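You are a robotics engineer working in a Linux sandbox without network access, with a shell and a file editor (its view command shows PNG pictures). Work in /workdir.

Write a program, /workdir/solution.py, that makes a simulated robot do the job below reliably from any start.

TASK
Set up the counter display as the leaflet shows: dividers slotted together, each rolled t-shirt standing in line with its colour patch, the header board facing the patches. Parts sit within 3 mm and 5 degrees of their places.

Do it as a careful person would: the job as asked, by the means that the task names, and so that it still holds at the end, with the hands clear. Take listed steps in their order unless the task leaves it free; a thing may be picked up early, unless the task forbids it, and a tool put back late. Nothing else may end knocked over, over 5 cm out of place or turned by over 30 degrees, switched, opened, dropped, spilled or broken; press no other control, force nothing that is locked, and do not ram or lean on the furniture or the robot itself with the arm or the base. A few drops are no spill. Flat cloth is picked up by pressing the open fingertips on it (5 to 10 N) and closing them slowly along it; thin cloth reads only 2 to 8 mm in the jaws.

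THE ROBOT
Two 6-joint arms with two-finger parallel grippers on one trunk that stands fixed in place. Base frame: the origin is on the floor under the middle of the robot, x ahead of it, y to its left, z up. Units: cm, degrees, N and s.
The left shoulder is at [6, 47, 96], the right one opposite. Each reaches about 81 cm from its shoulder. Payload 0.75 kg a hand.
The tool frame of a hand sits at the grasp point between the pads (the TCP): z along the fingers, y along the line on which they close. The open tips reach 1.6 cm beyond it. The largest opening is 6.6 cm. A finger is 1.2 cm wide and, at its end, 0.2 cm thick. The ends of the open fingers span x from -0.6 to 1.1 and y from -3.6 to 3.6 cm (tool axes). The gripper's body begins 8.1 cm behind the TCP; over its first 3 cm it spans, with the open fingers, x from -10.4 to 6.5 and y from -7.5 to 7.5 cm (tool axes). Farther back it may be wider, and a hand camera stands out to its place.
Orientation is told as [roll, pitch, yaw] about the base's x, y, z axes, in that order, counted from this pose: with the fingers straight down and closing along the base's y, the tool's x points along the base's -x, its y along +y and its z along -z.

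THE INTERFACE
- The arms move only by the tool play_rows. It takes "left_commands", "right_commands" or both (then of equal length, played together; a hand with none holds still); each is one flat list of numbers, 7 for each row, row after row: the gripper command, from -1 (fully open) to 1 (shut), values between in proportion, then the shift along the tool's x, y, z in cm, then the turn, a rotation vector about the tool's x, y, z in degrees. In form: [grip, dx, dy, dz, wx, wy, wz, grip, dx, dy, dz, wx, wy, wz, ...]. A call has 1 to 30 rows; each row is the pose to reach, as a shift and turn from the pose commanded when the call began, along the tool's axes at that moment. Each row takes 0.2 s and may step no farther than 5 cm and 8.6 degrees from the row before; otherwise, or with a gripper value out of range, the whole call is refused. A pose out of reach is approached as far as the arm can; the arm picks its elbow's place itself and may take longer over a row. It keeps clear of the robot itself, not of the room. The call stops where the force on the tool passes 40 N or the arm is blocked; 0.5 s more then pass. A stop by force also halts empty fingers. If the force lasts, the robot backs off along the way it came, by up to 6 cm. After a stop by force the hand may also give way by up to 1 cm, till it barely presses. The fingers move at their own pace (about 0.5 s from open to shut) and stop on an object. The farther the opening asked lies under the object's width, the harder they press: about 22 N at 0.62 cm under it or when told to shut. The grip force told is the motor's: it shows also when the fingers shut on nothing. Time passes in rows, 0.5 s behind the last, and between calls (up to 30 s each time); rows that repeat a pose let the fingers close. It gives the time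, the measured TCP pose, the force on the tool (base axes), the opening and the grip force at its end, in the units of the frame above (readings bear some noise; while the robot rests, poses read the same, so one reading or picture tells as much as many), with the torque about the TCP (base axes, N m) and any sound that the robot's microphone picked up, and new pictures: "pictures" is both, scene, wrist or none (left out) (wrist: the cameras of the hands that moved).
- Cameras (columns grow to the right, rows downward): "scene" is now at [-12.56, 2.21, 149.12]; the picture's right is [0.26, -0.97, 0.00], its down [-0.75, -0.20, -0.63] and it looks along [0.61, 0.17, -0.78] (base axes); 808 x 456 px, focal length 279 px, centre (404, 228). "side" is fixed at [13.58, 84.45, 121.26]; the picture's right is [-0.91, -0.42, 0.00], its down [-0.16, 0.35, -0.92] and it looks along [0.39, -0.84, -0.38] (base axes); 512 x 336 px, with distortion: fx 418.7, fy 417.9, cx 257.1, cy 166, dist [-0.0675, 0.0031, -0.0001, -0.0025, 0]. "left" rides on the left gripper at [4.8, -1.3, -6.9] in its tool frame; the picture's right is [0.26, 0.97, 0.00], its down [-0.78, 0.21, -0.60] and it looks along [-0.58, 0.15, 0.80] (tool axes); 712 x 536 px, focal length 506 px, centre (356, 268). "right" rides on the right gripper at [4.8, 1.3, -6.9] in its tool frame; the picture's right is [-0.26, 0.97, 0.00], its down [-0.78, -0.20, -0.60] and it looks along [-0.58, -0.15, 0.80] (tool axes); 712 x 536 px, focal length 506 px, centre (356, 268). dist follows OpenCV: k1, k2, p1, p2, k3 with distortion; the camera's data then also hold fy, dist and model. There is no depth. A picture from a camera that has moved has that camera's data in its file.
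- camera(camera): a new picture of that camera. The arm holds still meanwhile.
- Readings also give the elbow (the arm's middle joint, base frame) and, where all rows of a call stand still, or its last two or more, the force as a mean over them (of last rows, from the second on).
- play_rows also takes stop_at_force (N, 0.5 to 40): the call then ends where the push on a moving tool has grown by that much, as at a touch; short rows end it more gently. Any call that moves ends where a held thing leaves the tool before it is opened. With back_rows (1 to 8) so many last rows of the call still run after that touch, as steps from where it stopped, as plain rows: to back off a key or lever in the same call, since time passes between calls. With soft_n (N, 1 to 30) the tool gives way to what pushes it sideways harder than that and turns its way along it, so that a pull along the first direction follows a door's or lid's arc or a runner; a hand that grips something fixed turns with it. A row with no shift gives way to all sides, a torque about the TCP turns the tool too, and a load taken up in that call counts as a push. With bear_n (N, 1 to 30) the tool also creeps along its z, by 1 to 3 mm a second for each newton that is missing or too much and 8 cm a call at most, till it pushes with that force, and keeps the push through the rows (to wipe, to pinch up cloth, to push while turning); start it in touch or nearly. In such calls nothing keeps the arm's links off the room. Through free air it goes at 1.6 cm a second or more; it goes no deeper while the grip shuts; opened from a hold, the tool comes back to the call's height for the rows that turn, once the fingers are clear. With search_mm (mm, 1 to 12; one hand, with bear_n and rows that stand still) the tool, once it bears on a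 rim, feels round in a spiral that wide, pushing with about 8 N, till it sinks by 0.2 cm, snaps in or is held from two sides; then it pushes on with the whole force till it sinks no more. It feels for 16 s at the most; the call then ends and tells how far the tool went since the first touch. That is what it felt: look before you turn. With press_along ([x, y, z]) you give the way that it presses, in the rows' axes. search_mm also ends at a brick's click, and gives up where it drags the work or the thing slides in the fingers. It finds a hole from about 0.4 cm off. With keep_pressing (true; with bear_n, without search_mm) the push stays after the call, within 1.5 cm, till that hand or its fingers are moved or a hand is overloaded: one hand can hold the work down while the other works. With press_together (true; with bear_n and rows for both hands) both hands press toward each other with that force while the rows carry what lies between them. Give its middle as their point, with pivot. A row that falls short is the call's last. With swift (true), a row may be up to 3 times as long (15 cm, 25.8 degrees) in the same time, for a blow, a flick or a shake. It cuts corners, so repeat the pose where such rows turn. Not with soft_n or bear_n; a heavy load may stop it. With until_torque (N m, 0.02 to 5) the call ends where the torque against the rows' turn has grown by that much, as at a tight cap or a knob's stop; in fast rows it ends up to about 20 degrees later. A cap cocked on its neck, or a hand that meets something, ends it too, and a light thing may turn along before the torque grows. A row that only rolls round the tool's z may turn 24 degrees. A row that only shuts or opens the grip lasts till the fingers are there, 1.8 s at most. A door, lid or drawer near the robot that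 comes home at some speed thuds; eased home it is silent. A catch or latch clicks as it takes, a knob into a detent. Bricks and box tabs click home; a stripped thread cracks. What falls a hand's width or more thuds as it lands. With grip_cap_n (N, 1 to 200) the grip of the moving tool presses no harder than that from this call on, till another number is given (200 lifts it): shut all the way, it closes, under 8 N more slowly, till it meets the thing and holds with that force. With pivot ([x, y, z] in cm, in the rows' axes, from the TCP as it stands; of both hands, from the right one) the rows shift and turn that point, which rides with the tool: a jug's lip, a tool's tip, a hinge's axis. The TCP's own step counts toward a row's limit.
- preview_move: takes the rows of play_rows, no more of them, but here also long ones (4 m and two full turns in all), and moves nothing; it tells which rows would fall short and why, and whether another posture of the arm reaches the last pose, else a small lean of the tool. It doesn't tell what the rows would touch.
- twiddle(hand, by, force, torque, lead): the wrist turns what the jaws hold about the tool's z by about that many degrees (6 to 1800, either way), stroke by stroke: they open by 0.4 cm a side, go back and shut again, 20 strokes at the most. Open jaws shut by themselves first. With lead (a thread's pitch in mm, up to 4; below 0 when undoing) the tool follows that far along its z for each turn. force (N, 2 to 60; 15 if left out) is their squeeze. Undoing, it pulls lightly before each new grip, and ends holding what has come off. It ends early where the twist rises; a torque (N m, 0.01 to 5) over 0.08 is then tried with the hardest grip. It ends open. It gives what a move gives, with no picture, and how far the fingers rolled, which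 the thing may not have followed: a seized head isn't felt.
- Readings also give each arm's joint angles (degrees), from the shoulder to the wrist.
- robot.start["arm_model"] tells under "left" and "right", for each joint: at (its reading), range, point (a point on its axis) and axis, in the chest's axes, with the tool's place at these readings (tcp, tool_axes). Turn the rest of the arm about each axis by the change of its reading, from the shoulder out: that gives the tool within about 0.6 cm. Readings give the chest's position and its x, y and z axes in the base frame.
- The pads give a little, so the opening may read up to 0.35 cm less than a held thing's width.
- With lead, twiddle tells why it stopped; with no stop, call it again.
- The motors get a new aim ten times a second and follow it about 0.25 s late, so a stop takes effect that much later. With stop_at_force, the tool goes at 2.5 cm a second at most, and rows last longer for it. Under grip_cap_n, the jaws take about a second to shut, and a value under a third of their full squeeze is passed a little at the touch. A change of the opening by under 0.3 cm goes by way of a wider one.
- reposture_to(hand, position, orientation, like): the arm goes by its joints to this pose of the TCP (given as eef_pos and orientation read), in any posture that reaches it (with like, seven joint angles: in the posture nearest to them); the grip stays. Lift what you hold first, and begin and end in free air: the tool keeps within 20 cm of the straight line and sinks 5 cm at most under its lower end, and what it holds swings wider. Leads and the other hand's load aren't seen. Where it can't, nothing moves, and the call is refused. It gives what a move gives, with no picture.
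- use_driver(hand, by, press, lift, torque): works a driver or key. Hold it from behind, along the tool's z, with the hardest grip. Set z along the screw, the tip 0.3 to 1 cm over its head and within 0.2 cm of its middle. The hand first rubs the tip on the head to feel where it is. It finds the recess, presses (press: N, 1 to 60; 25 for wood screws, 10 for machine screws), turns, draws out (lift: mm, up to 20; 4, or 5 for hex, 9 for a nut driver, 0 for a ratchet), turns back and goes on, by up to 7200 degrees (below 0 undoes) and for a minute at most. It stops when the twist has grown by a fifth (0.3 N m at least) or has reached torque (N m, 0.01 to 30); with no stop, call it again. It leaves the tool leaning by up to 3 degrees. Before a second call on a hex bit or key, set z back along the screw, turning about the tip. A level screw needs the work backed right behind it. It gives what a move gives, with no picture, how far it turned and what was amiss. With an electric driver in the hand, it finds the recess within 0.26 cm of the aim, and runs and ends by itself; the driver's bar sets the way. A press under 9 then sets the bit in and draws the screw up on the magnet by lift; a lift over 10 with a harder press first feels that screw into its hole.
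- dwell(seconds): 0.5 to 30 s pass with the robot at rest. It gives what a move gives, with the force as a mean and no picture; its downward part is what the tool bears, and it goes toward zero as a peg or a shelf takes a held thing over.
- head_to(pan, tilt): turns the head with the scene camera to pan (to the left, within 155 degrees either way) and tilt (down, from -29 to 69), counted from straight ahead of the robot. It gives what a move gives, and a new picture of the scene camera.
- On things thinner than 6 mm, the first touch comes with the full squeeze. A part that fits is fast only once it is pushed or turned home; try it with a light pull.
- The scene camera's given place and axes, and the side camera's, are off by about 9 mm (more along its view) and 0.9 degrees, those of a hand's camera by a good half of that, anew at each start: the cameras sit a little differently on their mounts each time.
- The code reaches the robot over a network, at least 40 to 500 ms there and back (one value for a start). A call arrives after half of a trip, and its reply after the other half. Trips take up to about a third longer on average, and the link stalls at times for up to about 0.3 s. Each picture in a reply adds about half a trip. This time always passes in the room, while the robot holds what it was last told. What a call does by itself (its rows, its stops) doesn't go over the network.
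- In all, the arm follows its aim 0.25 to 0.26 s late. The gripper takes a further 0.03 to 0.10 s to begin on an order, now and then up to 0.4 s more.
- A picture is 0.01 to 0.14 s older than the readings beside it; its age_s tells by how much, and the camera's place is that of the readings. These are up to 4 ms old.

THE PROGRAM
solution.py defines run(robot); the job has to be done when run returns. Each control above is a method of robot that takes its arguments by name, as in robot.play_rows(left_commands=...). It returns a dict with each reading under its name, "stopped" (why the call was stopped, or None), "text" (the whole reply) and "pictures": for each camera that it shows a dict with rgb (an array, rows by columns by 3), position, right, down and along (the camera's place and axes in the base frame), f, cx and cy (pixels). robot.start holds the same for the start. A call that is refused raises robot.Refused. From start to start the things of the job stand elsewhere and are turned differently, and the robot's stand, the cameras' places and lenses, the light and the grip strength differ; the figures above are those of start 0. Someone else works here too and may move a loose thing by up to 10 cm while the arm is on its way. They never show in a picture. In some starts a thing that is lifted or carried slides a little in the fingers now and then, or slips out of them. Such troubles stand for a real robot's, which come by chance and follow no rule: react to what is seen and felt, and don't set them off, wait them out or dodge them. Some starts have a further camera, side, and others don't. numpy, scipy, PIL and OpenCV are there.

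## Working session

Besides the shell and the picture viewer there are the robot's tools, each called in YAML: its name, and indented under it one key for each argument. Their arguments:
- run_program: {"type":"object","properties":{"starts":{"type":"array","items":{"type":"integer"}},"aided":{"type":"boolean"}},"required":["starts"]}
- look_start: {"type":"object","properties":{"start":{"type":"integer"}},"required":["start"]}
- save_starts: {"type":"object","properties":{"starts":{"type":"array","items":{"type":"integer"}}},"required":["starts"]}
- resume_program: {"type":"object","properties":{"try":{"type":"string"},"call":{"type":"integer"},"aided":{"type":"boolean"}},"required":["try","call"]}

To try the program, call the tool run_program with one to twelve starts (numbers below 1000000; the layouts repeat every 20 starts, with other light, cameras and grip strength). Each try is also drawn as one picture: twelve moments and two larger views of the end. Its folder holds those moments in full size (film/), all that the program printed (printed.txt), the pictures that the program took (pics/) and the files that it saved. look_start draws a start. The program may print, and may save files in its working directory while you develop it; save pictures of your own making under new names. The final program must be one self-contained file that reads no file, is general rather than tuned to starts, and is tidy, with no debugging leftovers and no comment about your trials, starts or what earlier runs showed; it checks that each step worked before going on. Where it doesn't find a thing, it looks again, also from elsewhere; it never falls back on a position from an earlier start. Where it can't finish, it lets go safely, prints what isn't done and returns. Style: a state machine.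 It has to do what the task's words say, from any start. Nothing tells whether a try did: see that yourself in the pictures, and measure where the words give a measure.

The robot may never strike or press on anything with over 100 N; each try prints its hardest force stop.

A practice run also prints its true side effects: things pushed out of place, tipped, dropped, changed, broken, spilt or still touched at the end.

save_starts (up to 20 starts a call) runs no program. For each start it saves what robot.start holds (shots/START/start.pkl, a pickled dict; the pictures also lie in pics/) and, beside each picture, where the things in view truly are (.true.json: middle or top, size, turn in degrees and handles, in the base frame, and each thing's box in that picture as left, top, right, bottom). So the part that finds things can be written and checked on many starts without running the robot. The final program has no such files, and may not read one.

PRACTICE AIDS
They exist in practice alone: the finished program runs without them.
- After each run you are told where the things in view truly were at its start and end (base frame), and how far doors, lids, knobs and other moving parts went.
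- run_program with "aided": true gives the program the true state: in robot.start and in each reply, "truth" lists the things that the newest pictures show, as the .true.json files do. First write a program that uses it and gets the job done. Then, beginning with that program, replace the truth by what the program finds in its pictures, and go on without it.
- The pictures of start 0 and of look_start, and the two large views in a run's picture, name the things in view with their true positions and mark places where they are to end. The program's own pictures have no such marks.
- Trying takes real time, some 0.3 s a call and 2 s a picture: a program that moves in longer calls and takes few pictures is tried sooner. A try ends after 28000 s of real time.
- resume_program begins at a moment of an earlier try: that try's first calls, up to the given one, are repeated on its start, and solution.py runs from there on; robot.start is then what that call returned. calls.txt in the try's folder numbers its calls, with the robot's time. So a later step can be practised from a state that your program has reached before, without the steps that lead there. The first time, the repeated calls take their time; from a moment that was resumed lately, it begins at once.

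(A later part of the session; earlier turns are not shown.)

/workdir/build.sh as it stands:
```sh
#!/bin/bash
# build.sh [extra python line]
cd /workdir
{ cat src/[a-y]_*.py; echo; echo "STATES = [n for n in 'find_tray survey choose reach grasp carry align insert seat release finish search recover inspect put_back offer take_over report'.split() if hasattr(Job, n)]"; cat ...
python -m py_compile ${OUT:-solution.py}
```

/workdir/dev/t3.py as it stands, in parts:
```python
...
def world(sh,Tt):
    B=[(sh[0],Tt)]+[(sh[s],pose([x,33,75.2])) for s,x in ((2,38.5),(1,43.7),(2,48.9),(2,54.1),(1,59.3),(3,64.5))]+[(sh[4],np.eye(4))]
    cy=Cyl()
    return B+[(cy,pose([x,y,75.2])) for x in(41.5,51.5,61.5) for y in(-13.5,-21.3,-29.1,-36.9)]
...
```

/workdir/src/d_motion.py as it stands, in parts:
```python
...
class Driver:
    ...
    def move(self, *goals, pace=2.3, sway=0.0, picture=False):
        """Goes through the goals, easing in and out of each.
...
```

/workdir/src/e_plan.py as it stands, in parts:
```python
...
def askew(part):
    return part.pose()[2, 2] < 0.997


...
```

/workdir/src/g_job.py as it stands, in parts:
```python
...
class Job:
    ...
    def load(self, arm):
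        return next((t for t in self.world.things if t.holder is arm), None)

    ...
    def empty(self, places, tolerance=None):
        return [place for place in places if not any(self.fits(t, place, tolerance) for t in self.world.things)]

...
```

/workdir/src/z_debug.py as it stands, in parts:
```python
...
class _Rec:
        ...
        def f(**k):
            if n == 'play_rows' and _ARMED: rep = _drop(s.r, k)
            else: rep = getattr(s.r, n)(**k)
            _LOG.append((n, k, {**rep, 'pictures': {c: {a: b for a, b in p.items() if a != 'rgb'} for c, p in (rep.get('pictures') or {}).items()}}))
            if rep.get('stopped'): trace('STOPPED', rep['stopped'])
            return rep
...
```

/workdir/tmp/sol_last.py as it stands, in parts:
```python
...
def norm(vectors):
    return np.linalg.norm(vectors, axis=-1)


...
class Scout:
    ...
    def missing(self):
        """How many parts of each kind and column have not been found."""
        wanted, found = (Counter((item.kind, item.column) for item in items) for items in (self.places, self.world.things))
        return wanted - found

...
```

```bash
cd /workdir; cat > tmp/drop3.py <<'E'
_rng = np.random.default_rng()
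_DROPS = []
def DROP(job):
    if job.place.setbacks or getattr(job.move, 'tested', 0) or job.move.by_edges or len(_DROPS) >= 2: return None
    job.move.tested = 1
    if _rng.random() > 0.6: return None
    _DROPS.append(1)
    return int(_rng.integers(0, 14))
STOP_AFTER = lambda job, name: job.steps[0][0].kind == 't-shirt' or name == 'search' and job.place.setbacks > 2 or name == 'release' and len(_DROPS) >= 2 and not any(p.setbacks for p in job.empty(job.steps[0])) and not job.scout.missing() and not any(askew(t) for t in job.world.things)
E
grep -h "DROP at" runs/01[34]*/trace.txt | head -20; python - <<'E'
import pickle,numpy as np
for d,c in (('018_start77',33),('018_start80',117),('018_start80',116),('018_start80',32),('018_start80',31),('018_start80',57),('018_start80',85)):
    L=pickle.load(open('/workdir/runs/'+d+'/log.pkl','rb'))[1]; n,k,r=L[c-1]
    key=[a for a in k if a.endswith('commands')]; 
    if key: rows=np.reshape(k[key[0]],(-1,7)); print(d,c,len(rows),np.linalg.norm(rows[:,1:4],axis=1).round(0),r['stopped'])
E
```

```text
 31 DROP at row 3 [-2.47 0.14 -5.33]
278 DROP at row 6 [-6.90 -0.49 -7.97]
332 DROP at row 13 [-1.53 13.16 -11.57]
326 DROP at row 3 [-3.47 -0.70 -5.77]
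497 DROP at row 1 [-2.63 -0.17 -1.68]
 84 DROP at row 0 [-0.36 0.36 -1.17]
369 DROP at row 11 [-12.16 -0.63 -4.59]
174 DROP at row 11 [-0.54 9.18 -9.34]
131 DROP at row 0 [-0.70 0.11 -1.27]
222 DROP at row 4 [-1.24 -0.35 -8.37]
315 DROP at row 3 [-4.01 0.13 -5.26]
421 DROP at row 3 [-2.14 0.29 -5.76]
396 DROP at row 9 [-3.91 4.11 -8.38]
 83 DROP at row 1 [-0.51 0.39 -2.33]
313 DROP at row 3 [-4.15 -0.44 -5.05]
456 DROP at row 11 [-4.79 5.70 -8.10]
 31 DROP at row 3 [-2.64 0.32 -5.33]
146 DROP at row 0 [-0.26 0.03 -0.97]
206 DROP at row 2 [-2.24 0.14 -4.63]
442 DROP at row 13 [-13.54 -0.43 -2.27]
018_start77 33 3 [0. 0. 0.] None
018_start80 117 9 [1. 1. 2. 3. 3. 3. 3. 3. 3.] None
018_start80 116 3 [0. 0. 0.] None
018_start80 32 24 [ 1.  2.  5.  7.  9. 12. 13. 14. 13. 13. 13. 14. 15. 16. 18. 20. 22. 25.
 27. 29. 30. 32. 33. 33.] None
018_start80 31 9 [1. 2. 2. 3. 3. 3. 3. 3. 3.] None
018_start80 57 24 [ 1.  3.  5.  7. 10. 12. 13. 14. 13. 13. 14. 14. 15. 17. 19. 21. 23. 25.
 28. 30. 31. 33. 33. 34.] None
018_start80 85 23 [1. 1. 1. 2. 3. 3. 4. 5. 6. 6. 7. 7. 8. 8. 8. 8. 8. 8. 9. 9. 9. 9. 8.] None
```

```bash
cd /workdir; sed -i 's/_rng.integers(0, 14)/_rng.integers(1, 20)/' tmp/drop3.py; ./build.sh "$(cat tmp/drop3.py)"; mkdir -p bak/v9; cp src/*.py bak/v9/
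```

```text
(no output)
```

run_program:
  starts: [45,46,47,48,49,50,51,52,53,54,55,56]

```text
start 45: the program ran to its end; ended at 1105 s after 236 calls; force stops 0; side effects: none; picture: runs/021_start45/film.png
truly, at the start (base frame, cm): long divider middle [43.7, 33.0, 78.0], turned -90.0 degrees; long divider middle [59.3, 33.0, 78.0], turned -90.0 degrees; short divider middle [38.5, 33.0, 78.0], turned -90.0 degrees; short divider middle [48.9, 33.0, 78.0], turned -90.0 degrees; short divider middle [54.1, 33.0, 78.0], turned -90.0 degrees; header board middle [64.5, 33.0, 83.4], turned -90.0 degrees; rolled pink t-shirt middle [61.5, -29.1, 79.7], turned -115.0 degrees; rolled pink t-shirt middle [61.5, -13.5, 79.7], turned -90.0 degrees; rolled pink t-shirt middle [61.5, -21.3, 79.7], turned -65.0 degrees; rolled yellow t-shirt middle [61.5, -36.9, 79.7], turned -40.0 degrees; rolled yellow t-shirt middle [41.5, -13.5, 79.7], turned -140.0 degrees; rolled yellow t-shirt middle [51.5, -29.1, 79.7], turned -115.0 degrees; rolled green t-shirt middle [41.5, -36.9, 79.7], turned -90.0 degrees; rolled green t-shirt middle [41.5, -29.1, 79.7], turned -65.0 degrees; rolled green t-shirt middle [51.5, -36.9, 79.7], turned -40.0 degrees; rolled blue t-shirt middle [41.5, -21.3, 79.7], turned -140.0 degrees
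truly, at the end (base frame, cm): long divider middle [53.9, 4.0, 78.6], turned -90.0 degrees; long divider middle [48.6, 4.0, 78.6], turned -90.0 degrees; short divider middle [51.3, -1.3, 78.6], turned 180.0 degrees; short divider middle [51.3, 9.2, 78.6], turned 0.0 degrees; short divider middle [54.1, 33.0, 78.0], turned -90.0 degrees; header board middle [64.5, 33.0, 83.4], turned -90.0 degrees; rolled pink t-shirt middle [61.5, -29.1, 79.7], turned -115.0 degrees; rolled pink t-shirt middle [61.5, -13.5, 79.7], turned -90.0 degrees; rolled pink t-shirt middle [61.5, -21.3, 79.7], turned -65.0 degrees; rolled yellow t-shirt middle [61.5, -36.9, 79.7], turned -40.0 degrees; rolled yellow t-shirt middle [41.5, -13.5, 79.7], turned -140.0 degrees; rolled yellow t-shirt middle [51.5, -29.1, 79.7], turned -115.0 degrees; rolled green t-shirt middle [41.5, -36.9, 79.7], turned -90.0 degrees; rolled green t-shirt middle [41.5, -29.1, 79.7], turned -65.0 degrees; rolled green t-shirt middle [51.5, -36.9, 79.7], turned -40.0 degrees; rolled blue t-shirt middle [41.5, -21.3, 79.7], turned -140.0 degrees
long divider at (-2.9, 0.0) in the tray: dropped on purpose
long divider at (-2.9, 0.0) in the tray: it is 6.31 cm and 92.7 degrees off
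short divider at (-0.2, 5.3) in the tray: dropped on purpose
calls 234 done 4 cpu 345

start 46: the program ran to its end; ended at 1056 s after 213 calls; force stops 0; side effects: none; picture: runs/021_start46/film.png
truly, at the start (base frame, cm): long divider middle [43.7, 33.0, 78.0], turned -90.0 degrees; long divider middle [59.3, 33.0, 78.0], turned -90.0 degrees; short divider middle [38.5, 33.0, 78.0], turned -90.0 degrees; short divider middle [48.9, 33.0, 78.0], turned -90.0 degrees; short divider middle [54.1, 33.0, 78.0], turned -90.0 degrees; header board middle [64.5, 33.0, 83.4], turned -90.0 degrees; rolled pink t-shirt middle [61.5, -29.1, 79.7], turned -115.0 degrees; rolled pink t-shirt middle [61.5, -13.5, 79.7], turned -90.0 degrees; rolled pink t-shirt middle [61.5, -21.3, 79.7], turned -65.0 degrees; rolled yellow t-shirt middle [61.5, -36.9, 79.7], turned -40.0 degrees; rolled yellow t-shirt middle [41.5, -13.5, 79.7], turned -140.0 degrees; rolled yellow t-shirt middle [51.5, -29.1, 79.7], turned -115.0 degrees; rolled green t-shirt middle [41.5, -36.9, 79.7], turned -90.0 degrees; rolled green t-shirt middle [41.5, -29.1, 79.7], turned -65.0 degrees; rolled green t-shirt middle [51.5, -36.9, 79.7], turned -40.0 degrees; rolled blue t-shirt middle [41.5, -21.3, 79.7], turned -140.0 degrees
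truly, at the end (base frame, cm): long divider middle [53.9, 4.0, 78.6], turned -90.0 degrees; long divider middle [48.6, 4.0, 78.6], turned -90.0 degrees; short divider middle [38.5, 33.0, 78.0], turned -90.0 degrees; short divider middle [51.3, -1.2, 78.6], turned -180.0 degrees; short divider middle [51.3, 9.3, 78.6], turned 0.0 degrees; header board middle [64.5, 33.0, 83.4], turned -90.0 degrees; rolled pink t-shirt middle [61.5, -29.1, 79.7], turned -115.0 degrees; rolled pink t-shirt middle [61.5, -13.5, 79.7], turned -90.0 degrees; rolled pink t-shirt middle [61.5, -21.3, 79.7], turned -65.0 degrees; rolled yellow t-shirt middle [61.5, -36.9, 79.7], turned -40.0 degrees; rolled yellow t-shirt middle [41.5, -13.5, 79.7], turned -140.0 degrees; rolled yellow t-shirt middle [51.5, -29.1, 79.7], turned -115.0 degrees; rolled green t-shirt middle [41.5, -36.9, 79.7], turned -90.0 degrees; rolled green t-shirt middle [41.5, -29.1, 79.7], turned -65.0 degrees; rolled green t-shirt middle [51.5, -36.9, 79.7], turned -40.0 degrees; rolled blue t-shirt middle [41.5, -21.3, 79.7], turned -140.0 degrees
long divider at (2.4, 0.0) in the tray: dropped on purpose
short divider at (-0.2, 5.3) in the tray: dropped on purpose
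calls 211 done 4 cpu 394

start 47: the program ran to its end; ended at 966 s after 212 calls; force stops 0; side effects: none; picture: runs/021_start47/film.png
truly, at the start (base frame, cm): long divider middle [43.7, 33.0, 78.0], turned -90.0 degrees; long divider middle [59.3, 33.0, 78.0], turned -90.0 degrees; short divider middle [38.5, 33.0, 78.0], turned -90.0 degrees; short divider middle [48.9, 33.0, 78.0], turned -90.0 degrees; short divider middle [54.1, 33.0, 78.0], turned -90.0 degrees; header board middle [64.5, 33.0, 83.4], turned -90.0 degrees; rolled pink t-shirt middle [61.5, -29.1, 79.7], turned -115.0 degrees; rolled pink t-shirt middle [61.5, -13.5, 79.7], turned -90.0 degrees; rolled pink t-shirt middle [61.5, -21.3, 79.7], turned -65.0 degrees; rolled yellow t-shirt middle [61.5, -36.9, 79.7], turned -40.0 degrees; rolled yellow t-shirt middle [41.5, -13.5, 79.7], turned -140.0 degrees; rolled yellow t-shirt middle [51.5, -29.1, 79.7], turned -115.0 degrees; rolled green t-shirt middle [41.5, -36.9, 79.7], turned -90.0 degrees; rolled green t-shirt middle [41.5, -29.1, 79.7], turned -65.0 degrees; rolled green t-shirt middle [51.5, -36.9, 79.7], turned -40.0 degrees; rolled blue t-shirt middle [41.5, -21.3, 79.7], turned -140.0 degrees
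truly, at the end (base frame, cm): long divider middle [54.0, 4.0, 78.6], turned -90.0 degrees; long divider middle [48.7, 4.0, 78.6], turned -90.0 degrees; short divider middle [51.3, 9.3, 78.6], turned 0.0 degrees; short divider middle [51.3, 3.9, 78.6], turned 0.0 degrees; short divider middle [54.1, 33.0, 78.0], turned -90.0 degrees; header board middle [64.5, 33.0, 83.4], turned -90.0 degrees; rolled pink t-shirt middle [61.5, -29.1, 79.7], turned -115.0 degrees; rolled pink t-shirt middle [61.5, -13.5, 79.7], turned -90.0 degrees; rolled pink t-shirt middle [61.5, -21.3, 79.7], turned -65.0 degrees; rolled yellow t-shirt middle [61.5, -36.9, 79.7], turned -40.0 degrees; rolled yellow t-shirt middle [41.5, -13.5, 79.7], turned -140.0 degrees; rolled yellow t-shirt middle [51.5, -29.1, 79.7], turned -115.0 degrees; rolled green t-shirt middle [41.5, -36.9, 79.7], turned -90.0 degrees; rolled green t-shirt middle [41.5, -29.1, 79.7], turned -65.0 degrees; rolled green t-shirt middle [51.5, -36.9, 79.7], turned -40.0 degrees; rolled blue t-shirt middle [41.5, -21.3, 79.7], turned -140.0 degrees
long divider at (-2.9, 0.0) in the tray: dropped on purpose
long divider at (-2.9, 0.0) in the tray: it is 3.70 cm and 93.2 degrees off
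short divider at (-0.2, 0.0) in the tray: dropped on purpose
calls 210 done 4 cpu 371

start 48: the program ran to its end; ended at 611 s after 125 calls; force stops 0; side effects: none; picture: runs/021_start48/film.png
truly, at the start (base frame, cm): long divider middle [43.7, 33.0, 78.0], turned -90.0 degrees; long divider middle [59.3, 33.0, 78.0], turned -90.0 degrees; short divider middle [38.5, 33.0, 78.0], turned -90.0 degrees; short divider middle [48.9, 33.0, 78.0], turned -90.0 degrees; short divider middle [54.1, 33.0, 78.0], turned -90.0 degrees; header board middle [64.5, 33.0, 83.4], turned -90.0 degrees; rolled pink t-shirt middle [61.5, -29.1, 79.7], turned -115.0 degrees; rolled pink t-shirt middle [61.5, -13.5, 79.7], turned -90.0 degrees; rolled pink t-shirt middle [61.5, -21.3, 79.7], turned -65.0 degrees; rolled yellow t-shirt middle [61.5, -36.9, 79.7], turned -40.0 degrees; rolled yellow t-shirt middle [41.5, -13.5, 79.7], turned -140.0 degrees; rolled yellow t-shirt middle [51.5, -29.1, 79.7], turned -115.0 degrees; rolled green t-shirt middle [41.5, -36.9, 79.7], turned -90.0 degrees; rolled green t-shirt middle [41.5, -29.1, 79.7], turned -65.0 degrees; rolled green t-shirt middle [51.5, -36.9, 79.7], turned -40.0 degrees; rolled blue t-shirt middle [41.5, -21.3, 79.7], turned -140.0 degrees
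truly, at the end (base frame, cm): long divider middle [41.5, 31.2, 76.7], turned -90.0 degrees; long divider middle [59.3, 33.0, 78.0], turned -90.0 degrees; short divider middle [38.4, 33.0, 78.0], turned -90.0 degrees; short divider middle [48.9, 33.0, 78.0], turned -90.0 degrees; short divider middle [54.1, 33.0, 78.0], turned -90.0 degrees; header board middle [64.5, 33.0, 83.4], turned -90.0 degrees; rolled pink t-shirt middle [61.5, -29.1, 79.7], turned -115.0 degrees; rolled pink t-shirt middle [61.5, -13.5, 79.7], turned -90.0 degrees; rolled pink t-shirt middle [61.5, -21.3, 79.7], turned -65.0 degrees; rolled yellow t-shirt middle [61.5, -36.9, 79.7], turned -40.0 degrees; rolled yellow t-shirt middle [41.5, -13.5, 79.7], turned -140.0 degrees; rolled yellow t-shirt middle [51.5, -29.1, 79.7], turned -115.0 degrees; rolled green t-shirt middle [41.5, -36.9, 79.7], turned -90.0 degrees; rolled green t-shirt middle [41.5, -29.1, 79.7], turned -65.0 degrees; rolled green t-shirt middle [51.5, -36.9, 79.7], turned -40.0 degrees; rolled blue t-shirt middle [41.5, -21.3, 79.7], turned -140.0 degrees
long divider at (2.4, 0.0) in the tray: dropped on purpose
long divider at (2.4, 0.0) in the tray: the other hand does not get hold of the part
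long divider at (2.4, 0.0) in the tray: the other hand does not get hold of the part
long divider at (2.4, 0.0) in the tray: the other hand does not get hold of the part
long divider at (2.4, 0.0) in the tray: the other hand does not get hold of the part
long divider at (2.4, 0.0) in the tray: the other hand does not get hold of the part
Not done: long divider at (2.4, 0.0) in the tray
Not done: long divider at (-2.9, 0.0) in the tray
Not done: short divider at (-0.2, 5.3) in the tray
Not done: short divider at (-0.2, 0.0) in the tray
Not done: short divider at (-0.2, -5.3) in the tray
Not done: t-shirt at (5.1, 7.9) in the tray
Not done: t-shirt at (-0.2, 7.9) in the tray
Not done: t-shirt at (-5.5, 7.9) in the tray
Not done: t-shirt at (5.1, 2.6) in the tray
Not done: t-shirt at (-0.2, 2.6) in the tray
Not done: t-shirt at (-5.5, 2.6) in the tray
Not done: t-shirt at (5.1, -2.6) in the tray
Not done: t-shirt at (-0.2, -2.6) in the tray
Not done: t-shirt at (-5.5, -2.6) in the tray
Not done: t-shirt at (5.1, -7.9) in the tray
Not done: t-shirt at (-0.2, -7.9) in the tray
Not done: t-shirt at (-5.5, -7.9) in the tray
Not done: header board at (7.8, 0.0) in the tray
calls 124 done 0 cpu 291

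start 49: the program ran to its end; ended at 896 s after 208 calls; force stops 0; side effects: none; picture: runs/021_start49/film.png
truly, at the start (base frame, cm): long divider middle [43.7, 33.0, 78.0], turned -90.0 degrees; long divider middle [59.3, 33.0, 78.0], turned -90.0 degrees; short divider middle [38.5, 33.0, 78.0], turned -90.0 degrees; short divider middle [48.9, 33.0, 78.0], turned -90.0 degrees; short divider middle [54.1, 33.0, 78.0], turned -90.0 degrees; header board middle [64.5, 33.0, 83.4], turned -90.0 degrees; rolled pink t-shirt middle [61.5, -29.1, 79.7], turned -115.0 degrees; rolled pink t-shirt middle [61.5, -13.5, 79.7], turned -90.0 degrees; rolled pink t-shirt middle [61.5, -21.3, 79.7], turned -65.0 degrees; rolled yellow t-shirt middle [61.5, -36.9, 79.7], turned -40.0 degrees; rolled yellow t-shirt middle [41.5, -13.5, 79.7], turned -140.0 degrees; rolled yellow t-shirt middle [51.5, -29.1, 79.7], turned -115.0 degrees; rolled green t-shirt middle [41.5, -36.9, 79.7], turned -90.0 degrees; rolled green t-shirt middle [41.5, -29.1, 79.7], turned -65.0 degrees; rolled green t-shirt middle [51.5, -36.9, 79.7], turned -40.0 degrees; rolled blue t-shirt middle [41.5, -21.3, 79.7], turned -140.0 degrees
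truly, at the end (base frame, cm): long divider middle [48.6, 3.9, 78.6], turned -90.0 degrees; long divider middle [53.9, 3.9, 78.6], turned -90.0 degrees; short divider middle [51.3, 9.3, 78.6], turned 0.0 degrees; short divider middle [51.3, 4.0, 78.6], turned 0.0 degrees; short divider middle [51.3, -1.4, 78.6], turned 0.0 degrees; header board middle [64.5, 33.0, 83.4], turned -90.0 degrees; rolled pink t-shirt middle [61.5, -29.1, 79.7], turned -115.0 degrees; rolled pink t-shirt middle [61.5, -13.5, 79.7], turned -90.0 degrees; rolled pink t-shirt middle [61.5, -21.3, 79.7], turned -65.0 degrees; rolled yellow t-shirt middle [61.5, -36.9, 79.7], turned -40.0 degrees; rolled yellow t-shirt middle [41.5, -13.5, 79.7], turned -140.0 degrees; rolled yellow t-shirt middle [51.5, -29.1, 79.7], turned -115.0 degrees; rolled green t-shirt middle [41.5, -36.9, 79.7], turned -90.0 degrees; rolled green t-shirt middle [41.5, -29.1, 79.7], turned -65.0 degrees; rolled green t-shirt middle [51.5, -36.9, 79.7], turned -40.0 degrees; rolled blue t-shirt middle [41.5, -21.3, 79.7], turned -140.0 degrees
long divider at (2.4, 0.0) in the tray: dropped on purpose
long divider at (-2.9, 0.0) in the tray: it is 6.89 cm and 92.3 degrees off
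short divider at (-0.2, -5.3) in the tray: dropped on purpose
calls 206 done 5 cpu 291

start 50: the program ran to its end; ended at 741 s after 138 calls; force stops 0; side effects: none; picture: runs/021_start50/film.png
truly, at the start (base frame, cm): long divider middle [43.7, 33.0, 78.0], turned -90.0 degrees; long divider middle [59.3, 33.0, 78.0], turned -90.0 degrees; short divider middle [38.5, 33.0, 78.0], turned -90.0 degrees; short divider middle [48.9, 33.0, 78.0], turned -90.0 degrees; short divider middle [54.1, 33.0, 78.0], turned -90.0 degrees; header board middle [64.5, 33.0, 83.4], turned -90.0 degrees; rolled pink t-shirt middle [61.5, -29.1, 79.7], turned -115.0 degrees; rolled pink t-shirt middle [61.5, -13.5, 79.7], turned -90.0 degrees; rolled pink t-shirt middle [61.5, -21.3, 79.7], turned -65.0 degrees; rolled yellow t-shirt middle [61.5, -36.9, 79.7], turned -40.0 degrees; rolled yellow t-shirt middle [41.5, -13.5, 79.7], turned -140.0 degrees; rolled yellow t-shirt middle [51.5, -29.1, 79.7], turned -115.0 degrees; rolled green t-shirt middle [41.5, -36.9, 79.7], turned -90.0 degrees; rolled green t-shirt middle [41.5, -29.1, 79.7], turned -65.0 degrees; rolled green t-shirt middle [51.5, -36.9, 79.7], turned -40.0 degrees; rolled blue t-shirt middle [41.5, -21.3, 79.7], turned -140.0 degrees
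truly, at the end (base frame, cm): long divider middle [54.0, 4.0, 78.6], turned -90.0 degrees; long divider middle [58.1, 30.2, 79.4], turned -90.0 degrees; short divider middle [38.5, 33.0, 78.0], turned -90.0 degrees; short divider middle [48.9, 33.0, 78.0], turned -90.0 degrees; short divider middle [54.1, 33.0, 78.0], turned -90.0 degrees; header board middle [64.5, 33.0, 83.4], turned -90.0 degrees; rolled pink t-shirt middle [61.5, -29.1, 79.7], turned -115.0 degrees; rolled pink t-shirt middle [61.5, -13.5, 79.7], turned -90.0 degrees; rolled pink t-shirt middle [61.5, -21.3, 79.7], turned -65.0 degrees; rolled yellow t-shirt middle [61.5, -36.9, 79.7], turned -40.0 degrees; rolled yellow t-shirt middle [41.5, -13.5, 79.7], turned -140.0 degrees; rolled yellow t-shirt middle [51.5, -29.1, 79.7], turned -115.0 degrees; rolled green t-shirt middle [41.5, -36.9, 79.7], turned -90.0 degrees; rolled green t-shirt middle [41.5, -29.1, 79.7], turned -65.0 degrees; rolled green t-shirt middle [51.5, -36.9, 79.7], turned -40.0 degrees; rolled blue t-shirt middle [41.5, -21.3, 79.7], turned -140.0 degrees
long divider at (-2.9, 0.0) in the tray: dropped on purpose
long divider at (-2.9, 0.0) in the tray: no part is found that can be brought there
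long divider at (-2.9, 0.0) in the tray: no part is found that can be brought there
calls 137 done 1 cpu 329

start 51: the program ran to its end; ended at 750 s after 136 calls; force stops 0; side effects: none; picture: runs/021_start51/film.png
truly, at the start (base frame, cm): long divider middle [43.7, 33.0, 78.0], turned -90.0 degrees; long divider middle [59.3, 33.0, 78.0], turned -90.0 degrees; short divider middle [38.5, 33.0, 78.0], turned -90.0 degrees; short divider middle [48.9, 33.0, 78.0], turned -90.0 degrees; short divider middle [54.1, 33.0, 78.0], turned -90.0 degrees; header board middle [64.5, 33.0, 83.4], turned -90.0 degrees; rolled pink t-shirt middle [61.5, -29.1, 79.7], turned -115.0 degrees; rolled pink t-shirt middle [61.5, -13.5, 79.7], turned -90.0 degrees; rolled pink t-shirt middle [61.5, -21.3, 79.7], turned -65.0 degrees; rolled yellow t-shirt middle [61.5, -36.9, 79.7], turned -40.0 degrees; rolled yellow t-shirt middle [41.5, -13.5, 79.7], turned -140.0 degrees; rolled yellow t-shirt middle [51.5, -29.1, 79.7], turned -115.0 degrees; rolled green t-shirt middle [41.5, -36.9, 79.7], turned -90.0 degrees; rolled green t-shirt middle [41.5, -29.1, 79.7], turned -65.0 degrees; rolled green t-shirt middle [51.5, -36.9, 79.7], turned -40.0 degrees; rolled blue t-shirt middle [41.5, -21.3, 79.7], turned -140.0 degrees
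truly, at the end (base frame, cm): long divider middle [53.9, 4.1, 78.6], turned -90.0 degrees; long divider middle [57.8, 29.2, 79.4], turned -90.0 degrees; short divider middle [38.5, 33.0, 78.0], turned -90.0 degrees; short divider middle [48.9, 33.0, 78.0], turned -90.0 degrees; short divider middle [54.1, 33.0, 78.0], turned -90.0 degrees; header board middle [64.5, 33.0, 83.4], turned -90.0 degrees; rolled pink t-shirt middle [61.5, -29.1, 79.7], turned -115.0 degrees; rolled pink t-shirt middle [61.5, -13.5, 79.7], turned -90.0 degrees; rolled pink t-shirt middle [61.5, -21.3, 79.7], turned -65.0 degrees; rolled yellow t-shirt middle [61.5, -36.9, 79.7], turned -40.0 degrees; rolled yellow t-shirt middle [41.5, -13.5, 79.7], turned -140.0 degrees; rolled yellow t-shirt middle [51.5, -29.1, 79.7], turned -115.0 degrees; rolled green t-shirt middle [41.5, -36.9, 79.7], turned -90.0 degrees; rolled green t-shirt middle [41.5, -29.1, 79.7], turned -65.0 degrees; rolled green t-shirt middle [51.5, -36.9, 79.7], turned -40.0 degrees; rolled blue t-shirt middle [41.5, -21.3, 79.7], turned -140.0 degrees
long divider at (-2.9, 0.0) in the tray: dropped on purpose
long divider at (-2.9, 0.0) in the tray: no part is found that can be brought there
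long divider at (-2.9, 0.0) in the tray: no part is found that can be brought there
calls 135 done 1 cpu 323

start 52: the program ran to its end; ended at 724 s after 143 calls; force stops 0; side effects: none; picture: runs/021_start52/film.png
truly, at the start (base frame, cm): long divider middle [43.7, 33.0, 78.0], turned -90.0 degrees; long divider middle [59.3, 33.0, 78.0], turned -90.0 degrees; short divider middle [38.5, 33.0, 78.0], turned -90.0 degrees; short divider middle [48.9, 33.0, 78.0], turned -90.0 degrees; short divider middle [54.1, 33.0, 78.0], turned -90.0 degrees; header board middle [64.5, 33.0, 83.4], turned -90.0 degrees; rolled pink t-shirt middle [61.5, -29.1, 79.7], turned -115.0 degrees; rolled pink t-shirt middle [61.5, -13.5, 79.7], turned -90.0 degrees; rolled pink t-shirt middle [61.5, -21.3, 79.7], turned -65.0 degrees; rolled yellow t-shirt middle [61.5, -36.9, 79.7], turned -40.0 degrees; rolled yellow t-shirt middle [41.5, -13.5, 79.7], turned -140.0 degrees; rolled yellow t-shirt middle [51.5, -29.1, 79.7], turned -115.0 degrees; rolled green t-shirt middle [41.5, -36.9, 79.7], turned -90.0 degrees; rolled green t-shirt middle [41.5, -29.1, 79.7], turned -65.0 degrees; rolled green t-shirt middle [51.5, -36.9, 79.7], turned -40.0 degrees; rolled blue t-shirt middle [41.5, -21.3, 79.7], turned -140.0 degrees
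truly, at the end (base frame, cm): long divider middle [53.8, 4.1, 78.6], turned -90.0 degrees; long divider middle [48.6, 4.0, 78.6], turned -90.0 degrees; short divider middle [38.5, 33.0, 78.0], turned -90.0 degrees; short divider middle [48.9, 33.0, 78.0], turned -90.0 degrees; short divider middle [54.1, 33.0, 78.0], turned -90.0 degrees; header board middle [64.5, 33.0, 83.4], turned -90.0 degrees; rolled pink t-shirt middle [61.5, -29.1, 79.7], turned -115.0 degrees; rolled pink t-shirt middle [61.5, -13.5, 79.7], turned -90.0 degrees; rolled pink t-shirt middle [61.5, -21.3, 79.7], turned -65.0 degrees; rolled yellow t-shirt middle [61.5, -36.9, 79.7], turned -40.0 degrees; rolled yellow t-shirt middle [41.5, -13.5, 79.7], turned -140.0 degrees; rolled yellow t-shirt middle [51.5, -29.1, 79.7], turned -115.0 degrees; rolled green t-shirt middle [41.5, -36.9, 79.7], turned -90.0 degrees; rolled green t-shirt middle [41.5, -29.1, 79.7], turned -65.0 degrees; rolled green t-shirt middle [51.5, -36.9, 79.7], turned -40.0 degrees; rolled blue t-shirt middle [41.5, -21.3, 79.7], turned -140.0 degrees
long divider at (2.4, 0.0) in the tray: dropped on purpose
long divider at (-2.9, 0.0) in the tray: dropped on purpose
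calls 141 done 2 cpu 387

start 53: the program ran to its end; ended at 1000 s after 173 calls; force stops 0; side effects: none; picture: runs/021_start53/film.png
truly, at the start (base frame, cm): long divider middle [43.7, 33.0, 78.0], turned -90.0 degrees; long divider middle [59.3, 33.0, 78.0], turned -90.0 degrees; short divider middle [38.5, 33.0, 78.0], turned -90.0 degrees; short divider middle [48.9, 33.0, 78.0], turned -90.0 degrees; short divider middle [54.1, 33.0, 78.0], turned -90.0 degrees; header board middle [64.5, 33.0, 83.4], turned -90.0 degrees; rolled pink t-shirt middle [61.5, -29.1, 79.7], turned -115.0 degrees; rolled pink t-shirt middle [61.5, -13.5, 79.7], turned -90.0 degrees; rolled pink t-shirt middle [61.5, -21.3, 79.7], turned -65.0 degrees; rolled yellow t-shirt middle [61.5, -36.9, 79.7], turned -40.0 degrees; rolled yellow t-shirt middle [41.5, -13.5, 79.7], turned -140.0 degrees; rolled yellow t-shirt middle [51.5, -29.1, 79.7], turned -115.0 degrees; rolled green t-shirt middle [41.5, -36.9, 79.7], turned -90.0 degrees; rolled green t-shirt middle [41.5, -29.1, 79.7], turned -65.0 degrees; rolled green t-shirt middle [51.5, -36.9, 79.7], turned -40.0 degrees; rolled blue t-shirt middle [41.5, -21.3, 79.7], turned -140.0 degrees
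truly, at the end (base frame, cm): long divider middle [53.9, 4.0, 78.6], turned -90.0 degrees; long divider middle [57.9, 28.6, 79.4], turned -89.0 degrees; short divider middle [38.5, 33.0, 78.0], turned -90.0 degrees; short divider middle [48.9, 33.0, 78.0], turned -90.0 degrees; short divider middle [54.1, 33.0, 78.0], turned -90.0 degrees; header board middle [64.5, 33.0, 83.4], turned -90.0 degrees; rolled pink t-shirt middle [61.5, -29.1, 79.7], turned -115.0 degrees; rolled pink t-shirt middle [61.5, -13.5, 79.7], turned -90.0 degrees; rolled pink t-shirt middle [61.5, -21.3, 79.7], turned -65.0 degrees; rolled yellow t-shirt middle [61.5, -36.9, 79.7], turned -40.0 degrees; rolled yellow t-shirt middle [41.5, -13.5, 79.7], turned -140.0 degrees; rolled yellow t-shirt middle [51.5, -29.1, 79.7], turned -115.0 degrees; rolled green t-shirt middle [41.5, -36.9, 79.7], turned -90.0 degrees; rolled green t-shirt middle [41.5, -29.1, 79.7], turned -65.0 degrees; rolled green t-shirt middle [51.5, -36.9, 79.7], turned -40.0 degrees; rolled blue t-shirt middle [41.5, -21.3, 79.7], turned -140.0 degrees
long divider at (2.4, 0.0) in the tray: dropped on purpose
long divider at (-2.9, 0.0) in the tray: dropped on purpose
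long divider at (-2.9, 0.0) in the tray: no part is found that can be brought there
long divider at (-2.9, 0.0) in the tray: no part is found that can be brought there
calls 171 done 1 cpu 447

start 54: the program ran to its end; ended at 1117 s after 224 calls; force stops 0; side effects: none; picture: runs/021_start54/film.png
truly, at the start (base frame, cm): long divider middle [43.7, 33.0, 78.0], turned -90.0 degrees; long divider middle [59.3, 33.0, 78.0], turned -90.0 degrees; short divider middle [38.5, 33.0, 78.0], turned -90.0 degrees; short divider middle [48.9, 33.0, 78.0], turned -90.0 degrees; short divider middle [54.1, 33.0, 78.0], turned -90.0 degrees; header board middle [64.5, 33.0, 83.4], turned -90.0 degrees; rolled pink t-shirt middle [61.5, -29.1, 79.7], turned -115.0 degrees; rolled pink t-shirt middle [61.5, -13.5, 79.7], turned -90.0 degrees; rolled pink t-shirt middle [61.5, -21.3, 79.7], turned -65.0 degrees; rolled yellow t-shirt middle [61.5, -36.9, 79.7], turned -40.0 degrees; rolled yellow t-shirt middle [41.5, -13.5, 79.7], turned -140.0 degrees; rolled yellow t-shirt middle [51.5, -29.1, 79.7], turned -115.0 degrees; rolled green t-shirt middle [41.5, -36.9, 79.7], turned -90.0 degrees; rolled green t-shirt middle [41.5, -29.1, 79.7], turned -65.0 degrees; rolled green t-shirt middle [51.5, -36.9, 79.7], turned -40.0 degrees; rolled blue t-shirt middle [41.5, -21.3, 79.7], turned -140.0 degrees
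truly, at the end (base frame, cm): long divider middle [54.0, 4.0, 78.6], turned -90.0 degrees; long divider middle [48.7, 4.0, 78.6], turned -90.0 degrees; short divider middle [51.3, -1.3, 78.6], turned -180.0 degrees; short divider middle [51.4, 9.3, 78.6], turned 0.0 degrees; short divider middle [54.1, 33.0, 78.0], turned -90.0 degrees; header board middle [64.5, 33.0, 83.4], turned -90.0 degrees; rolled pink t-shirt middle [61.5, -29.1, 79.7], turned -115.0 degrees; rolled pink t-shirt middle [61.5, -13.5, 79.7], turned -90.0 degrees; rolled pink t-shirt middle [61.5, -21.3, 79.7], turned -65.0 degrees; rolled yellow t-shirt middle [61.5, -36.9, 79.7], turned -40.0 degrees; rolled yellow t-shirt middle [41.5, -13.5, 79.7], turned -140.0 degrees; rolled yellow t-shirt middle [51.5, -29.1, 79.7], turned -115.0 degrees; rolled green t-shirt middle [41.5, -36.9, 79.7], turned -90.0 degrees; rolled green t-shirt middle [41.5, -29.1, 79.7], turned -65.0 degrees; rolled green t-shirt middle [51.5, -36.9, 79.7], turned -40.0 degrees; rolled blue t-shirt middle [41.5, -21.3, 79.7], turned -140.0 degrees
short divider at (-0.2, 5.3) in the tray: dropped on purpose
short divider at (-0.2, -5.3) in the tray: dropped on purpose
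short divider at (-0.2, -5.3) in the tray: it is 4.38 cm and 101.3 degrees off
calls 222 done 4 cpu 342

start 55: the program ran to its end; ended at 967 s after 182 calls; force stops 0; side effects: none; picture: runs/021_start55/film.png
truly, at the start (base frame, cm): long divider middle [43.7, 33.0, 78.0], turned -90.0 degrees; long divider middle [59.3, 33.0, 78.0], turned -90.0 degrees; short divider middle [38.5, 33.0, 78.0], turned -90.0 degrees; short divider middle [48.9, 33.0, 78.0], turned -90.0 degrees; short divider middle [54.1, 33.0, 78.0], turned -90.0 degrees; header board middle [64.5, 33.0, 83.4], turned -90.0 degrees; rolled pink t-shirt middle [61.5, -29.1, 79.7], turned -115.0 degrees; rolled pink t-shirt middle [61.5, -13.5, 79.7], turned -90.0 degrees; rolled pink t-shirt middle [61.5, -21.3, 79.7], turned -65.0 degrees; rolled yellow t-shirt middle [61.5, -36.9, 79.7], turned -40.0 degrees; rolled yellow t-shirt middle [41.5, -13.5, 79.7], turned -140.0 degrees; rolled yellow t-shirt middle [51.5, -29.1, 79.7], turned -115.0 degrees; rolled green t-shirt middle [41.5, -36.9, 79.7], turned -90.0 degrees; rolled green t-shirt middle [41.5, -29.1, 79.7], turned -65.0 degrees; rolled green t-shirt middle [51.5, -36.9, 79.7], turned -40.0 degrees; rolled blue t-shirt middle [41.5, -21.3, 79.7], turned -140.0 degrees
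truly, at the end (base frame, cm): long divider middle [54.0, 4.0, 78.6], turned -90.0 degrees; long divider middle [61.1, 31.9, 76.7], turned -88.0 degrees; short divider middle [38.5, 33.0, 78.0], turned -90.0 degrees; short divider middle [48.9, 33.0, 78.0], turned -90.0 degrees; short divider middle [54.1, 33.0, 78.0], turned -90.0 degrees; header board middle [64.9, 32.9, 83.4], turned -90.0 degrees; rolled pink t-shirt middle [61.5, -29.1, 79.7], turned -115.0 degrees; rolled pink t-shirt middle [61.5, -13.5, 79.7], turned -90.0 degrees; rolled pink t-shirt middle [61.5, -21.3, 79.7], turned -65.0 degrees; rolled yellow t-shirt middle [61.5, -36.9, 79.7], turned -40.0 degrees; rolled yellow t-shirt middle [41.5, -13.5, 79.7], turned -140.0 degrees; rolled yellow t-shirt middle [51.5, -29.1, 79.7], turned -115.0 degrees; rolled green t-shirt middle [41.5, -36.9, 79.7], turned -90.0 degrees; rolled green t-shirt middle [41.5, -29.1, 79.7], turned -65.0 degrees; rolled green t-shirt middle [51.5, -36.9, 79.7], turned -40.0 degrees; rolled blue t-shirt middle [41.5, -21.3, 79.7], turned -140.0 degrees
long divider at (2.4, 0.0) in the tray: dropped on purpose
long divider at (-2.9, 0.0) in the tray: dropped on purpose
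long divider at (-2.9, 0.0) in the tray: no part is found that can be brought there
long divider at (-2.9, 0.0) in the tray: the part has slipped out
calls 180 done 1 cpu 573

start 56: the program ran to its end; ended at 846 s after 180 calls; force stops 0; side effects: none; picture: runs/021_start56/film.png
truly, at the start (base frame, cm): long divider middle [43.7, 33.0, 78.0], turned -90.0 degrees; long divider middle [59.3, 33.0, 78.0], turned -90.0 degrees; short divider middle [38.5, 33.0, 78.0], turned -90.0 degrees; short divider middle [48.9, 33.0, 78.0], turned -90.0 degrees; short divider middle [54.1, 33.0, 78.0], turned -90.0 degrees; header board middle [64.5, 33.0, 83.4], turned -90.0 degrees; rolled pink t-shirt middle [61.5, -29.1, 79.7], turned -115.0 degrees; rolled pink t-shirt middle [61.5, -13.5, 79.7], turned -90.0 degrees; rolled pink t-shirt middle [61.5, -21.3, 79.7], turned -65.0 degrees; rolled yellow t-shirt middle [61.5, -36.9, 79.7], turned -40.0 degrees; rolled yellow t-shirt middle [41.5, -13.5, 79.7], turned -140.0 degrees; rolled yellow t-shirt middle [51.5, -29.1, 79.7], turned -115.0 degrees; rolled green t-shirt middle [41.5, -36.9, 79.7], turned -90.0 degrees; rolled green t-shirt middle [41.5, -29.1, 79.7], turned -65.0 degrees; rolled green t-shirt middle [51.5, -36.9, 79.7], turned -40.0 degrees; rolled blue t-shirt middle [41.5, -21.3, 79.7], turned -140.0 degrees
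truly, at the end (base frame, cm): long divider middle [53.9, 4.1, 78.6], turned -90.0 degrees; long divider middle [48.6, 4.1, 78.6], turned -90.0 degrees; short divider middle [51.3, 9.4, 78.6], turned 0.0 degrees; short divider middle [48.9, 33.0, 78.0], turned -90.0 degrees; short divider middle [54.1, 33.0, 78.0], turned -90.0 degrees; header board middle [64.5, 33.0, 83.4], turned -90.0 degrees; rolled pink t-shirt middle [61.5, -29.1, 79.7], turned -115.0 degrees; rolled pink t-shirt middle [61.5, -13.5, 79.7], turned -90.0 degrees; rolled pink t-shirt middle [61.5, -21.3, 79.7], turned -65.0 degrees; rolled yellow t-shirt middle [61.5, -36.9, 79.7], turned -40.0 degrees; rolled yellow t-shirt middle [41.5, -13.5, 79.7], turned -140.0 degrees; rolled yellow t-shirt middle [51.5, -29.1, 79.7], turned -115.0 degrees; rolled green t-shirt middle [41.5, -36.9, 79.7], turned -90.0 degrees; rolled green t-shirt middle [41.5, -29.1, 79.7], turned -65.0 degrees; rolled green t-shirt middle [51.5, -36.9, 79.7], turned -40.0 degrees; rolled blue t-shirt middle [41.5, -21.3, 79.7], turned -140.0 degrees
long divider at (2.4, 0.0) in the tray: dropped on purpose
short divider at (-0.2, 5.3) in the tray: dropped on purpose
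calls 178 done 3 cpu 366
```

```bash
cd /workdir; grep -h "found\|DROP\|== plan\|offer l\|offer s\|SETB" runs/021_start{50,51,53,55}/trace.txt | grep -v "^ 26 found\|^ 25 found\|^ 27 found" | cut -c1-200; echo; grep -v '^ *[0-9]* \(check\|end\|seat\)' runs/021_start48/trace.txt | sed -n '/ 6[0-9] found/,$p' | head -30 | cut -c1-200
```

```text
 26 == plan left lo [44.31 33.12 74.90] -> [54.55 4.15 75.54] cost 3.88 tilt 25 grip [-0.00 3.19 4.12] yaw [-90.01 -89.96] str [38.54 57.88] q 27 112 38 48; 60 46 25 65;
 53 == plan left lo [59.94 33.15 74.88] -> [49.25 4.16 75.54] cost 17.32 tilt 45 grip [-0.00 7.07 4.99] yaw [-90.07 -90.00] str [54.58 48.52] q 55 63 48 78; 43 85 62 49;
 58 DROP at row 11 [-13.16 -1.95 -5.59]
 59 SETBACK long divider at (-2.9, 0.0) in the tray dropped on purpose
 87 found long divider [58.75 30.34 76.23] 0.04 [-0.00 0.01 1.00] 0.91 2347 None
 87 SETBACK long divider at (-2.9, 0.0) in the tray no part is found that can be brought there
112 SETBACK long divider at (-2.9, 0.0) in the tray no part is found that can be brought there
 26 == plan left lo [43.60 33.12 75.24] -> [53.84 4.12 75.83] cost 3.46 tilt 25 grip [-0.00 -2.19 4.12] yaw [-89.95 -89.96] str [37.82 57.77] q 26 114 38 44; 59 46 24 62;
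 51 == plan left lo [59.25 33.13 75.18] -> [48.48 4.16 75.83] cost 17.44 tilt 45 grip [-0.00 7.07 4.99] yaw [-90.02 -89.84] str [53.74 47.68] q 53 66 48 74; 42 88 63 45;
 56 DROP at row 12 [-14.74 -2.58 -4.34]
 57 SETBACK long divider at (-2.9, 0.0) in the tray dropped on purpose
 85 found long divider [57.69 29.30 76.57] -0.16 [-0.01 0.00 1.00] 0.92 2307 None
 85 SETBACK long divider at (-2.9, 0.0) in the tray no part is found that can be brought there
110 SETBACK long divider at (-2.9, 0.0) in the tray no part is found that can be brought there
 26 == plan left lo [44.11 32.73 74.71] -> [54.25 3.70 75.34] cost 3.62 tilt 25 grip [-0.00 2.69 4.12] yaw [-90.19 -90.15] str [37.90 57.78] q 26 114 34 44; 59 46 21 62;
 31 DROP at row 2 [-1.88 0.34 -4.15]
 32 SETBACK long divider at (2.4, 0.0) in the tray dropped on purpose
 62 found long divider [44.14 32.75 74.69] -0.26 [-0.01 0.00 1.00] 0.87 2093 None
 62 == plan left lo [44.14 32.75 74.69] -> [54.24 3.69 75.34] cost 3.62 tilt 25 grip [-0.00 2.69 4.12] yaw [-90.26 -90.18] str [37.79 57.78] q 26 114 35 44; 59 46 21 62;
 84 == plan left lo [59.75 32.70 74.69] -> [48.91 3.76 75.34] cost 17.25 tilt 45 grip [-0.00 7.07 4.99] yaw [-90.21 -90.03] str [53.82 47.96] q 53 66 44 74; 43 87 59 46;
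 90 DROP at row 12 [-14.43 -1.77 -5.00]
 91 SETBACK long divider at (-2.9, 0.0) in the tray dropped on purpose
119 found long divider [58.22 28.26 76.11] 0.10 [-0.00 0.01 1.00] 0.88 2389 None
119 SETBACK long divider at (-2.9, 0.0) in the tray no part is found that can be brought there
145 SETBACK long divider at (-2.9, 0.0) in the tray no part is found that can be brought there
 26 == plan left lo [43.28 33.05 75.01] -> [53.58 4.06 75.62] cost 3.28 tilt 25 grip [-0.00 -2.19 4.12] yaw [-89.85 -89.84] str [37.40 57.38] q 25 115 39 43; 58 48 25 60;
 31 DROP at row 10 [-8.46 1.36 -10.21]
 32 SETBACK long divider at (2.4, 0.0) in the tray dropped on purpose
 62 found long divider [44.24 29.89 76.39] 0.03 [0.01 0.00 1.00] 0.91 2369 None
 62 == plan left lo [44.24 29.89 76.39] -> [53.57 4.06 75.62] cost 3.19 tilt 25 grip [-0.00 2.19 4.12] yaw [-89.97 -89.90] str [38.98 57.41] q 25 111 38 45; 58 48 25 60;
 86 == plan left lo [58.93 33.10 74.97] -> [48.30 4.06 75.62] cost 17.55 tilt 45 grip [-0.00 7.07 4.99] yaw [-89.89 -89.90] str [53.35 47.45] q 53 68 49 73; 42 88 64 45;
 91 DROP at row 10 [-12.31 -0.48 -7.43]
 92 SETBACK long divider at (-2.9, 0.0) in the tray dropped on purpose
120 found long divider [58.47 32.27 76.44] 179.12 [0.98 -0.00 0.19] 0.94 2533 None
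120 found header board [64.22 33.07 77.51] -179.76 [0.07 0.01 1.00] 0.72 1758 None
120 found header board [64.24 33.18 75.16] 0.37 [0.05 -0.00 1.00] 0.87 1436 None
120 SETBACK long divider at (-2.9, 0.0) in the tray no part is found that can be brought there
145 == plan left lo [58.55 32.26 76.42] -> [58.55 32.26 76.42] cost 12.80 tilt 75 grip [1.32 -10.20 3.16] yaw [-97.30 -97.30] str [57.55 57.55] q 61 47 30 81; 61 47 30 81;
151 SETBACK long divider at (-2.9, 0.0) in the tray the part has slipped out
180 found long divider [57.91 31.91 76.54] -105.73 [1.00 0.02 -0.00] 0.93 2468 None
180 found header board [64.53 33.08 75.28] 0.51 [0.00 -0.01 1.00] 0.80 1484 None

 61 found long divider [44.72 31.16 76.54] 175.80 [-1.00 -0.00 -0.02] 0.78 1867 None
 61 found short divider [39.02 32.87 75.06] -179.98 [-0.07 0.02 1.00] 0.80 1199 None
 61 search -> choose t=320 w 6.60
 61 == plan left lo [44.72 31.16 76.54] -> [44.72 31.16 76.54] cost 8.60 tilt 90 grip [1.82 10.92 2.80] yaw [-89.93 -89.93] str [36.06 36.06] q 29 118 46 55; 29 118 46 55;
 63  look 63 l cam 0.01 tr:0.88/799 t-1:0.55/40 t-3:0.61/44 t-3:0.52/52 t-0:0.46/37 t-0:0.42/45 t-0:0.33/40 lo:0.98/183 [0.02 -0.09 -0.17 -0.05 1.29 0.20] 0.9s
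 64   settle [0.12 0.12 -0.10 -0.02 -0.23 0.19] [-0.18 0.21 -0.12 0.23 -0.16 -0.33] [1.00 1.00 1.00 1.00 -1.00 -1.00]
 65   settle [0.07 0.08 -0.01 -0.09 -0.22 -0.01] [-0.16 0.08 -0.08 0.13 0.02 -0.35] [-1.00 1.00 -1.00 1.00 -1.00 -1.00]
 68 carry -> offer t=376 w 5.83
 69 STAND BY right 58 moved
 70  look 70 l cam 0.01 tr:0.93/321 t-3:0.36/25 t-0:0.49/37 lo*:0.94/179 sh:0.06/84 [0.00 -0.09 0.00 -0.00 0.00 0.11] [0.06 0.20 0.02 -0.46 0.91 -0.14] 1.1s
 70 offer long divider at (-2.9, 0.0) in the tray cost 4.27 grip [-0.00 -3.79 4.10] tilt 30.00 held [0.87 10.29 2.93]
 73  look 73 l cam 0.01 tr:0.85/474 t-2:0.47/19 lo*:0.96/179 [-0.01 0.08 0.00 -0.00 -0.00 -0.10] [0.02 0.06 0.04 -0.30 0.24 -0.11] 0.6s
 73 offer -> take_over t=400 w 5.83
 75  look 75 r cam 0.09 tr:1.00/30 sh:0.44/134 sh:0.43/58 lo*:0.15/157 sh:0.22/112 [0.00 -0.00 -0.00 0.00 0.00 0.00] 0.5s
 77 SETBACK long divider at (2.4, 0.0) in the tray the other hand does not get hold of the part
 77 take_over -> carry t=415 w 5.83
 77 carry -> offer t=415 w 5.83
 79 STAND BY right 58 moved
 80  look 80 l cam 0.00 tr:0.87/477 t-2:0.47/19 lo*:0.97/179 [0.03 0.09 0.03 -0.44 0.28 -0.30] 0.6s
 80 offer long divider at (-2.9, 0.0) in the tray cost 3.25 grip [-0.00 -3.79 4.10] tilt 30.00 held [0.88 10.36 2.92]
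 82  look 82 l cam 0.01 tr:0.94/136 lo*:0.96/179 [0.06 0.02 0.02 -0.09 0.35 -0.10] 0.5s
 82 offer -> take_over t=439 w 5.83
 83  look 83 r cam 0.01 tr:0.99/123 lo:0.26/227 sh:0.02/174 sh:0.00/118 lo*:0.23/141 [-0.00 -0.00 -0.00 0.00 -0.00 0.00] 0.4s
 85 SETBACK long divider at (2.4, 0.0) in the tray the other hand does not get hold of the part
 85 take_over -> carry t=452 w 5.83
 85 carry -> offer t=452 w 5.83
 86 STAND BY right 58 moved
 87  look 87 l cam 0.00 tr:0.95/133 lo*:0.94/179 [0.03 0.01 0.04 -0.16 0.34 0.07] 0.5s
 87 offer long divider at (-2.9, 0.0) in the tray cost 3.43 grip [-0.00 -3.79 4.10] tilt 30.00 held [0.87 10.35 2.91]
 89  look 89 l cam 0.01 tr:0.93/152 lo*:0.93/179 [0.02 0.00 0.04 0.01 0.21 -0.00] 0.4s
```

```bash
cd /workdir; python - <<'E'
import cv2,numpy as np,glob
def g(d,i):
    fs=sorted(glob.glob('/workdir/runs/021_start%d/ov/*.jpg'%d)); f=min(fs,key=lambda f:abs(int(f[-7:-4])-i)); return cv2.resize(cv2.imread(f),None,fx=0.7,fy=0.7)
ims=[g(48,63),g(48,70),g(48,75),g(48,83),g(50,92),g(50,93),g(55,126),g(55,146),g(55,158)]
cv2.imwrite('/workdir/tmp/m.jpg',np.vstack([np.hstack(ims[i:i+3]) for i in (0,3,6)]))
E
grep -v '^ *[0-9]* \(check\|end\|seat\)' runs/021_start55/trace.txt | sed -n '/145 == plan/,$p' | head -9 | cut -c1-200
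```

```text
145 == plan left lo [58.55 32.26 76.42] -> [58.55 32.26 76.42] cost 12.80 tilt 75 grip [1.32 -10.20 3.16] yaw [-97.30 -97.30] str [57.55 57.55] q 61 47 30 81; 61 47 30 81;
147  look 147 l cam 0.01 tr:0.88/512 t-2:0.40/42 lo:0.98/183 [0.00 -0.10 -0.07 -0.18 -0.21 -0.02] 1.0s
148   settle [-0.02 -0.08 -0.07 0.14 0.08 0.04] [0.12 0.01 0.09 -0.11 -0.12 0.16] [1.00 1.00 1.00 1.00 -1.00 -1.00]
151 SETBACK long divider at (-2.9, 0.0) in the tray the part has slipped out
151 carry -> recover t=821 w 0.00
153 recover -> search t=826 w 2.60
156  look 156 l cam 0.00 tr:0.90/828 he:0.20/35 0.7s
157  look 157 l cam 0.00 tr:0.85/476 0.5s
158 STAND BY right 58 moved
```

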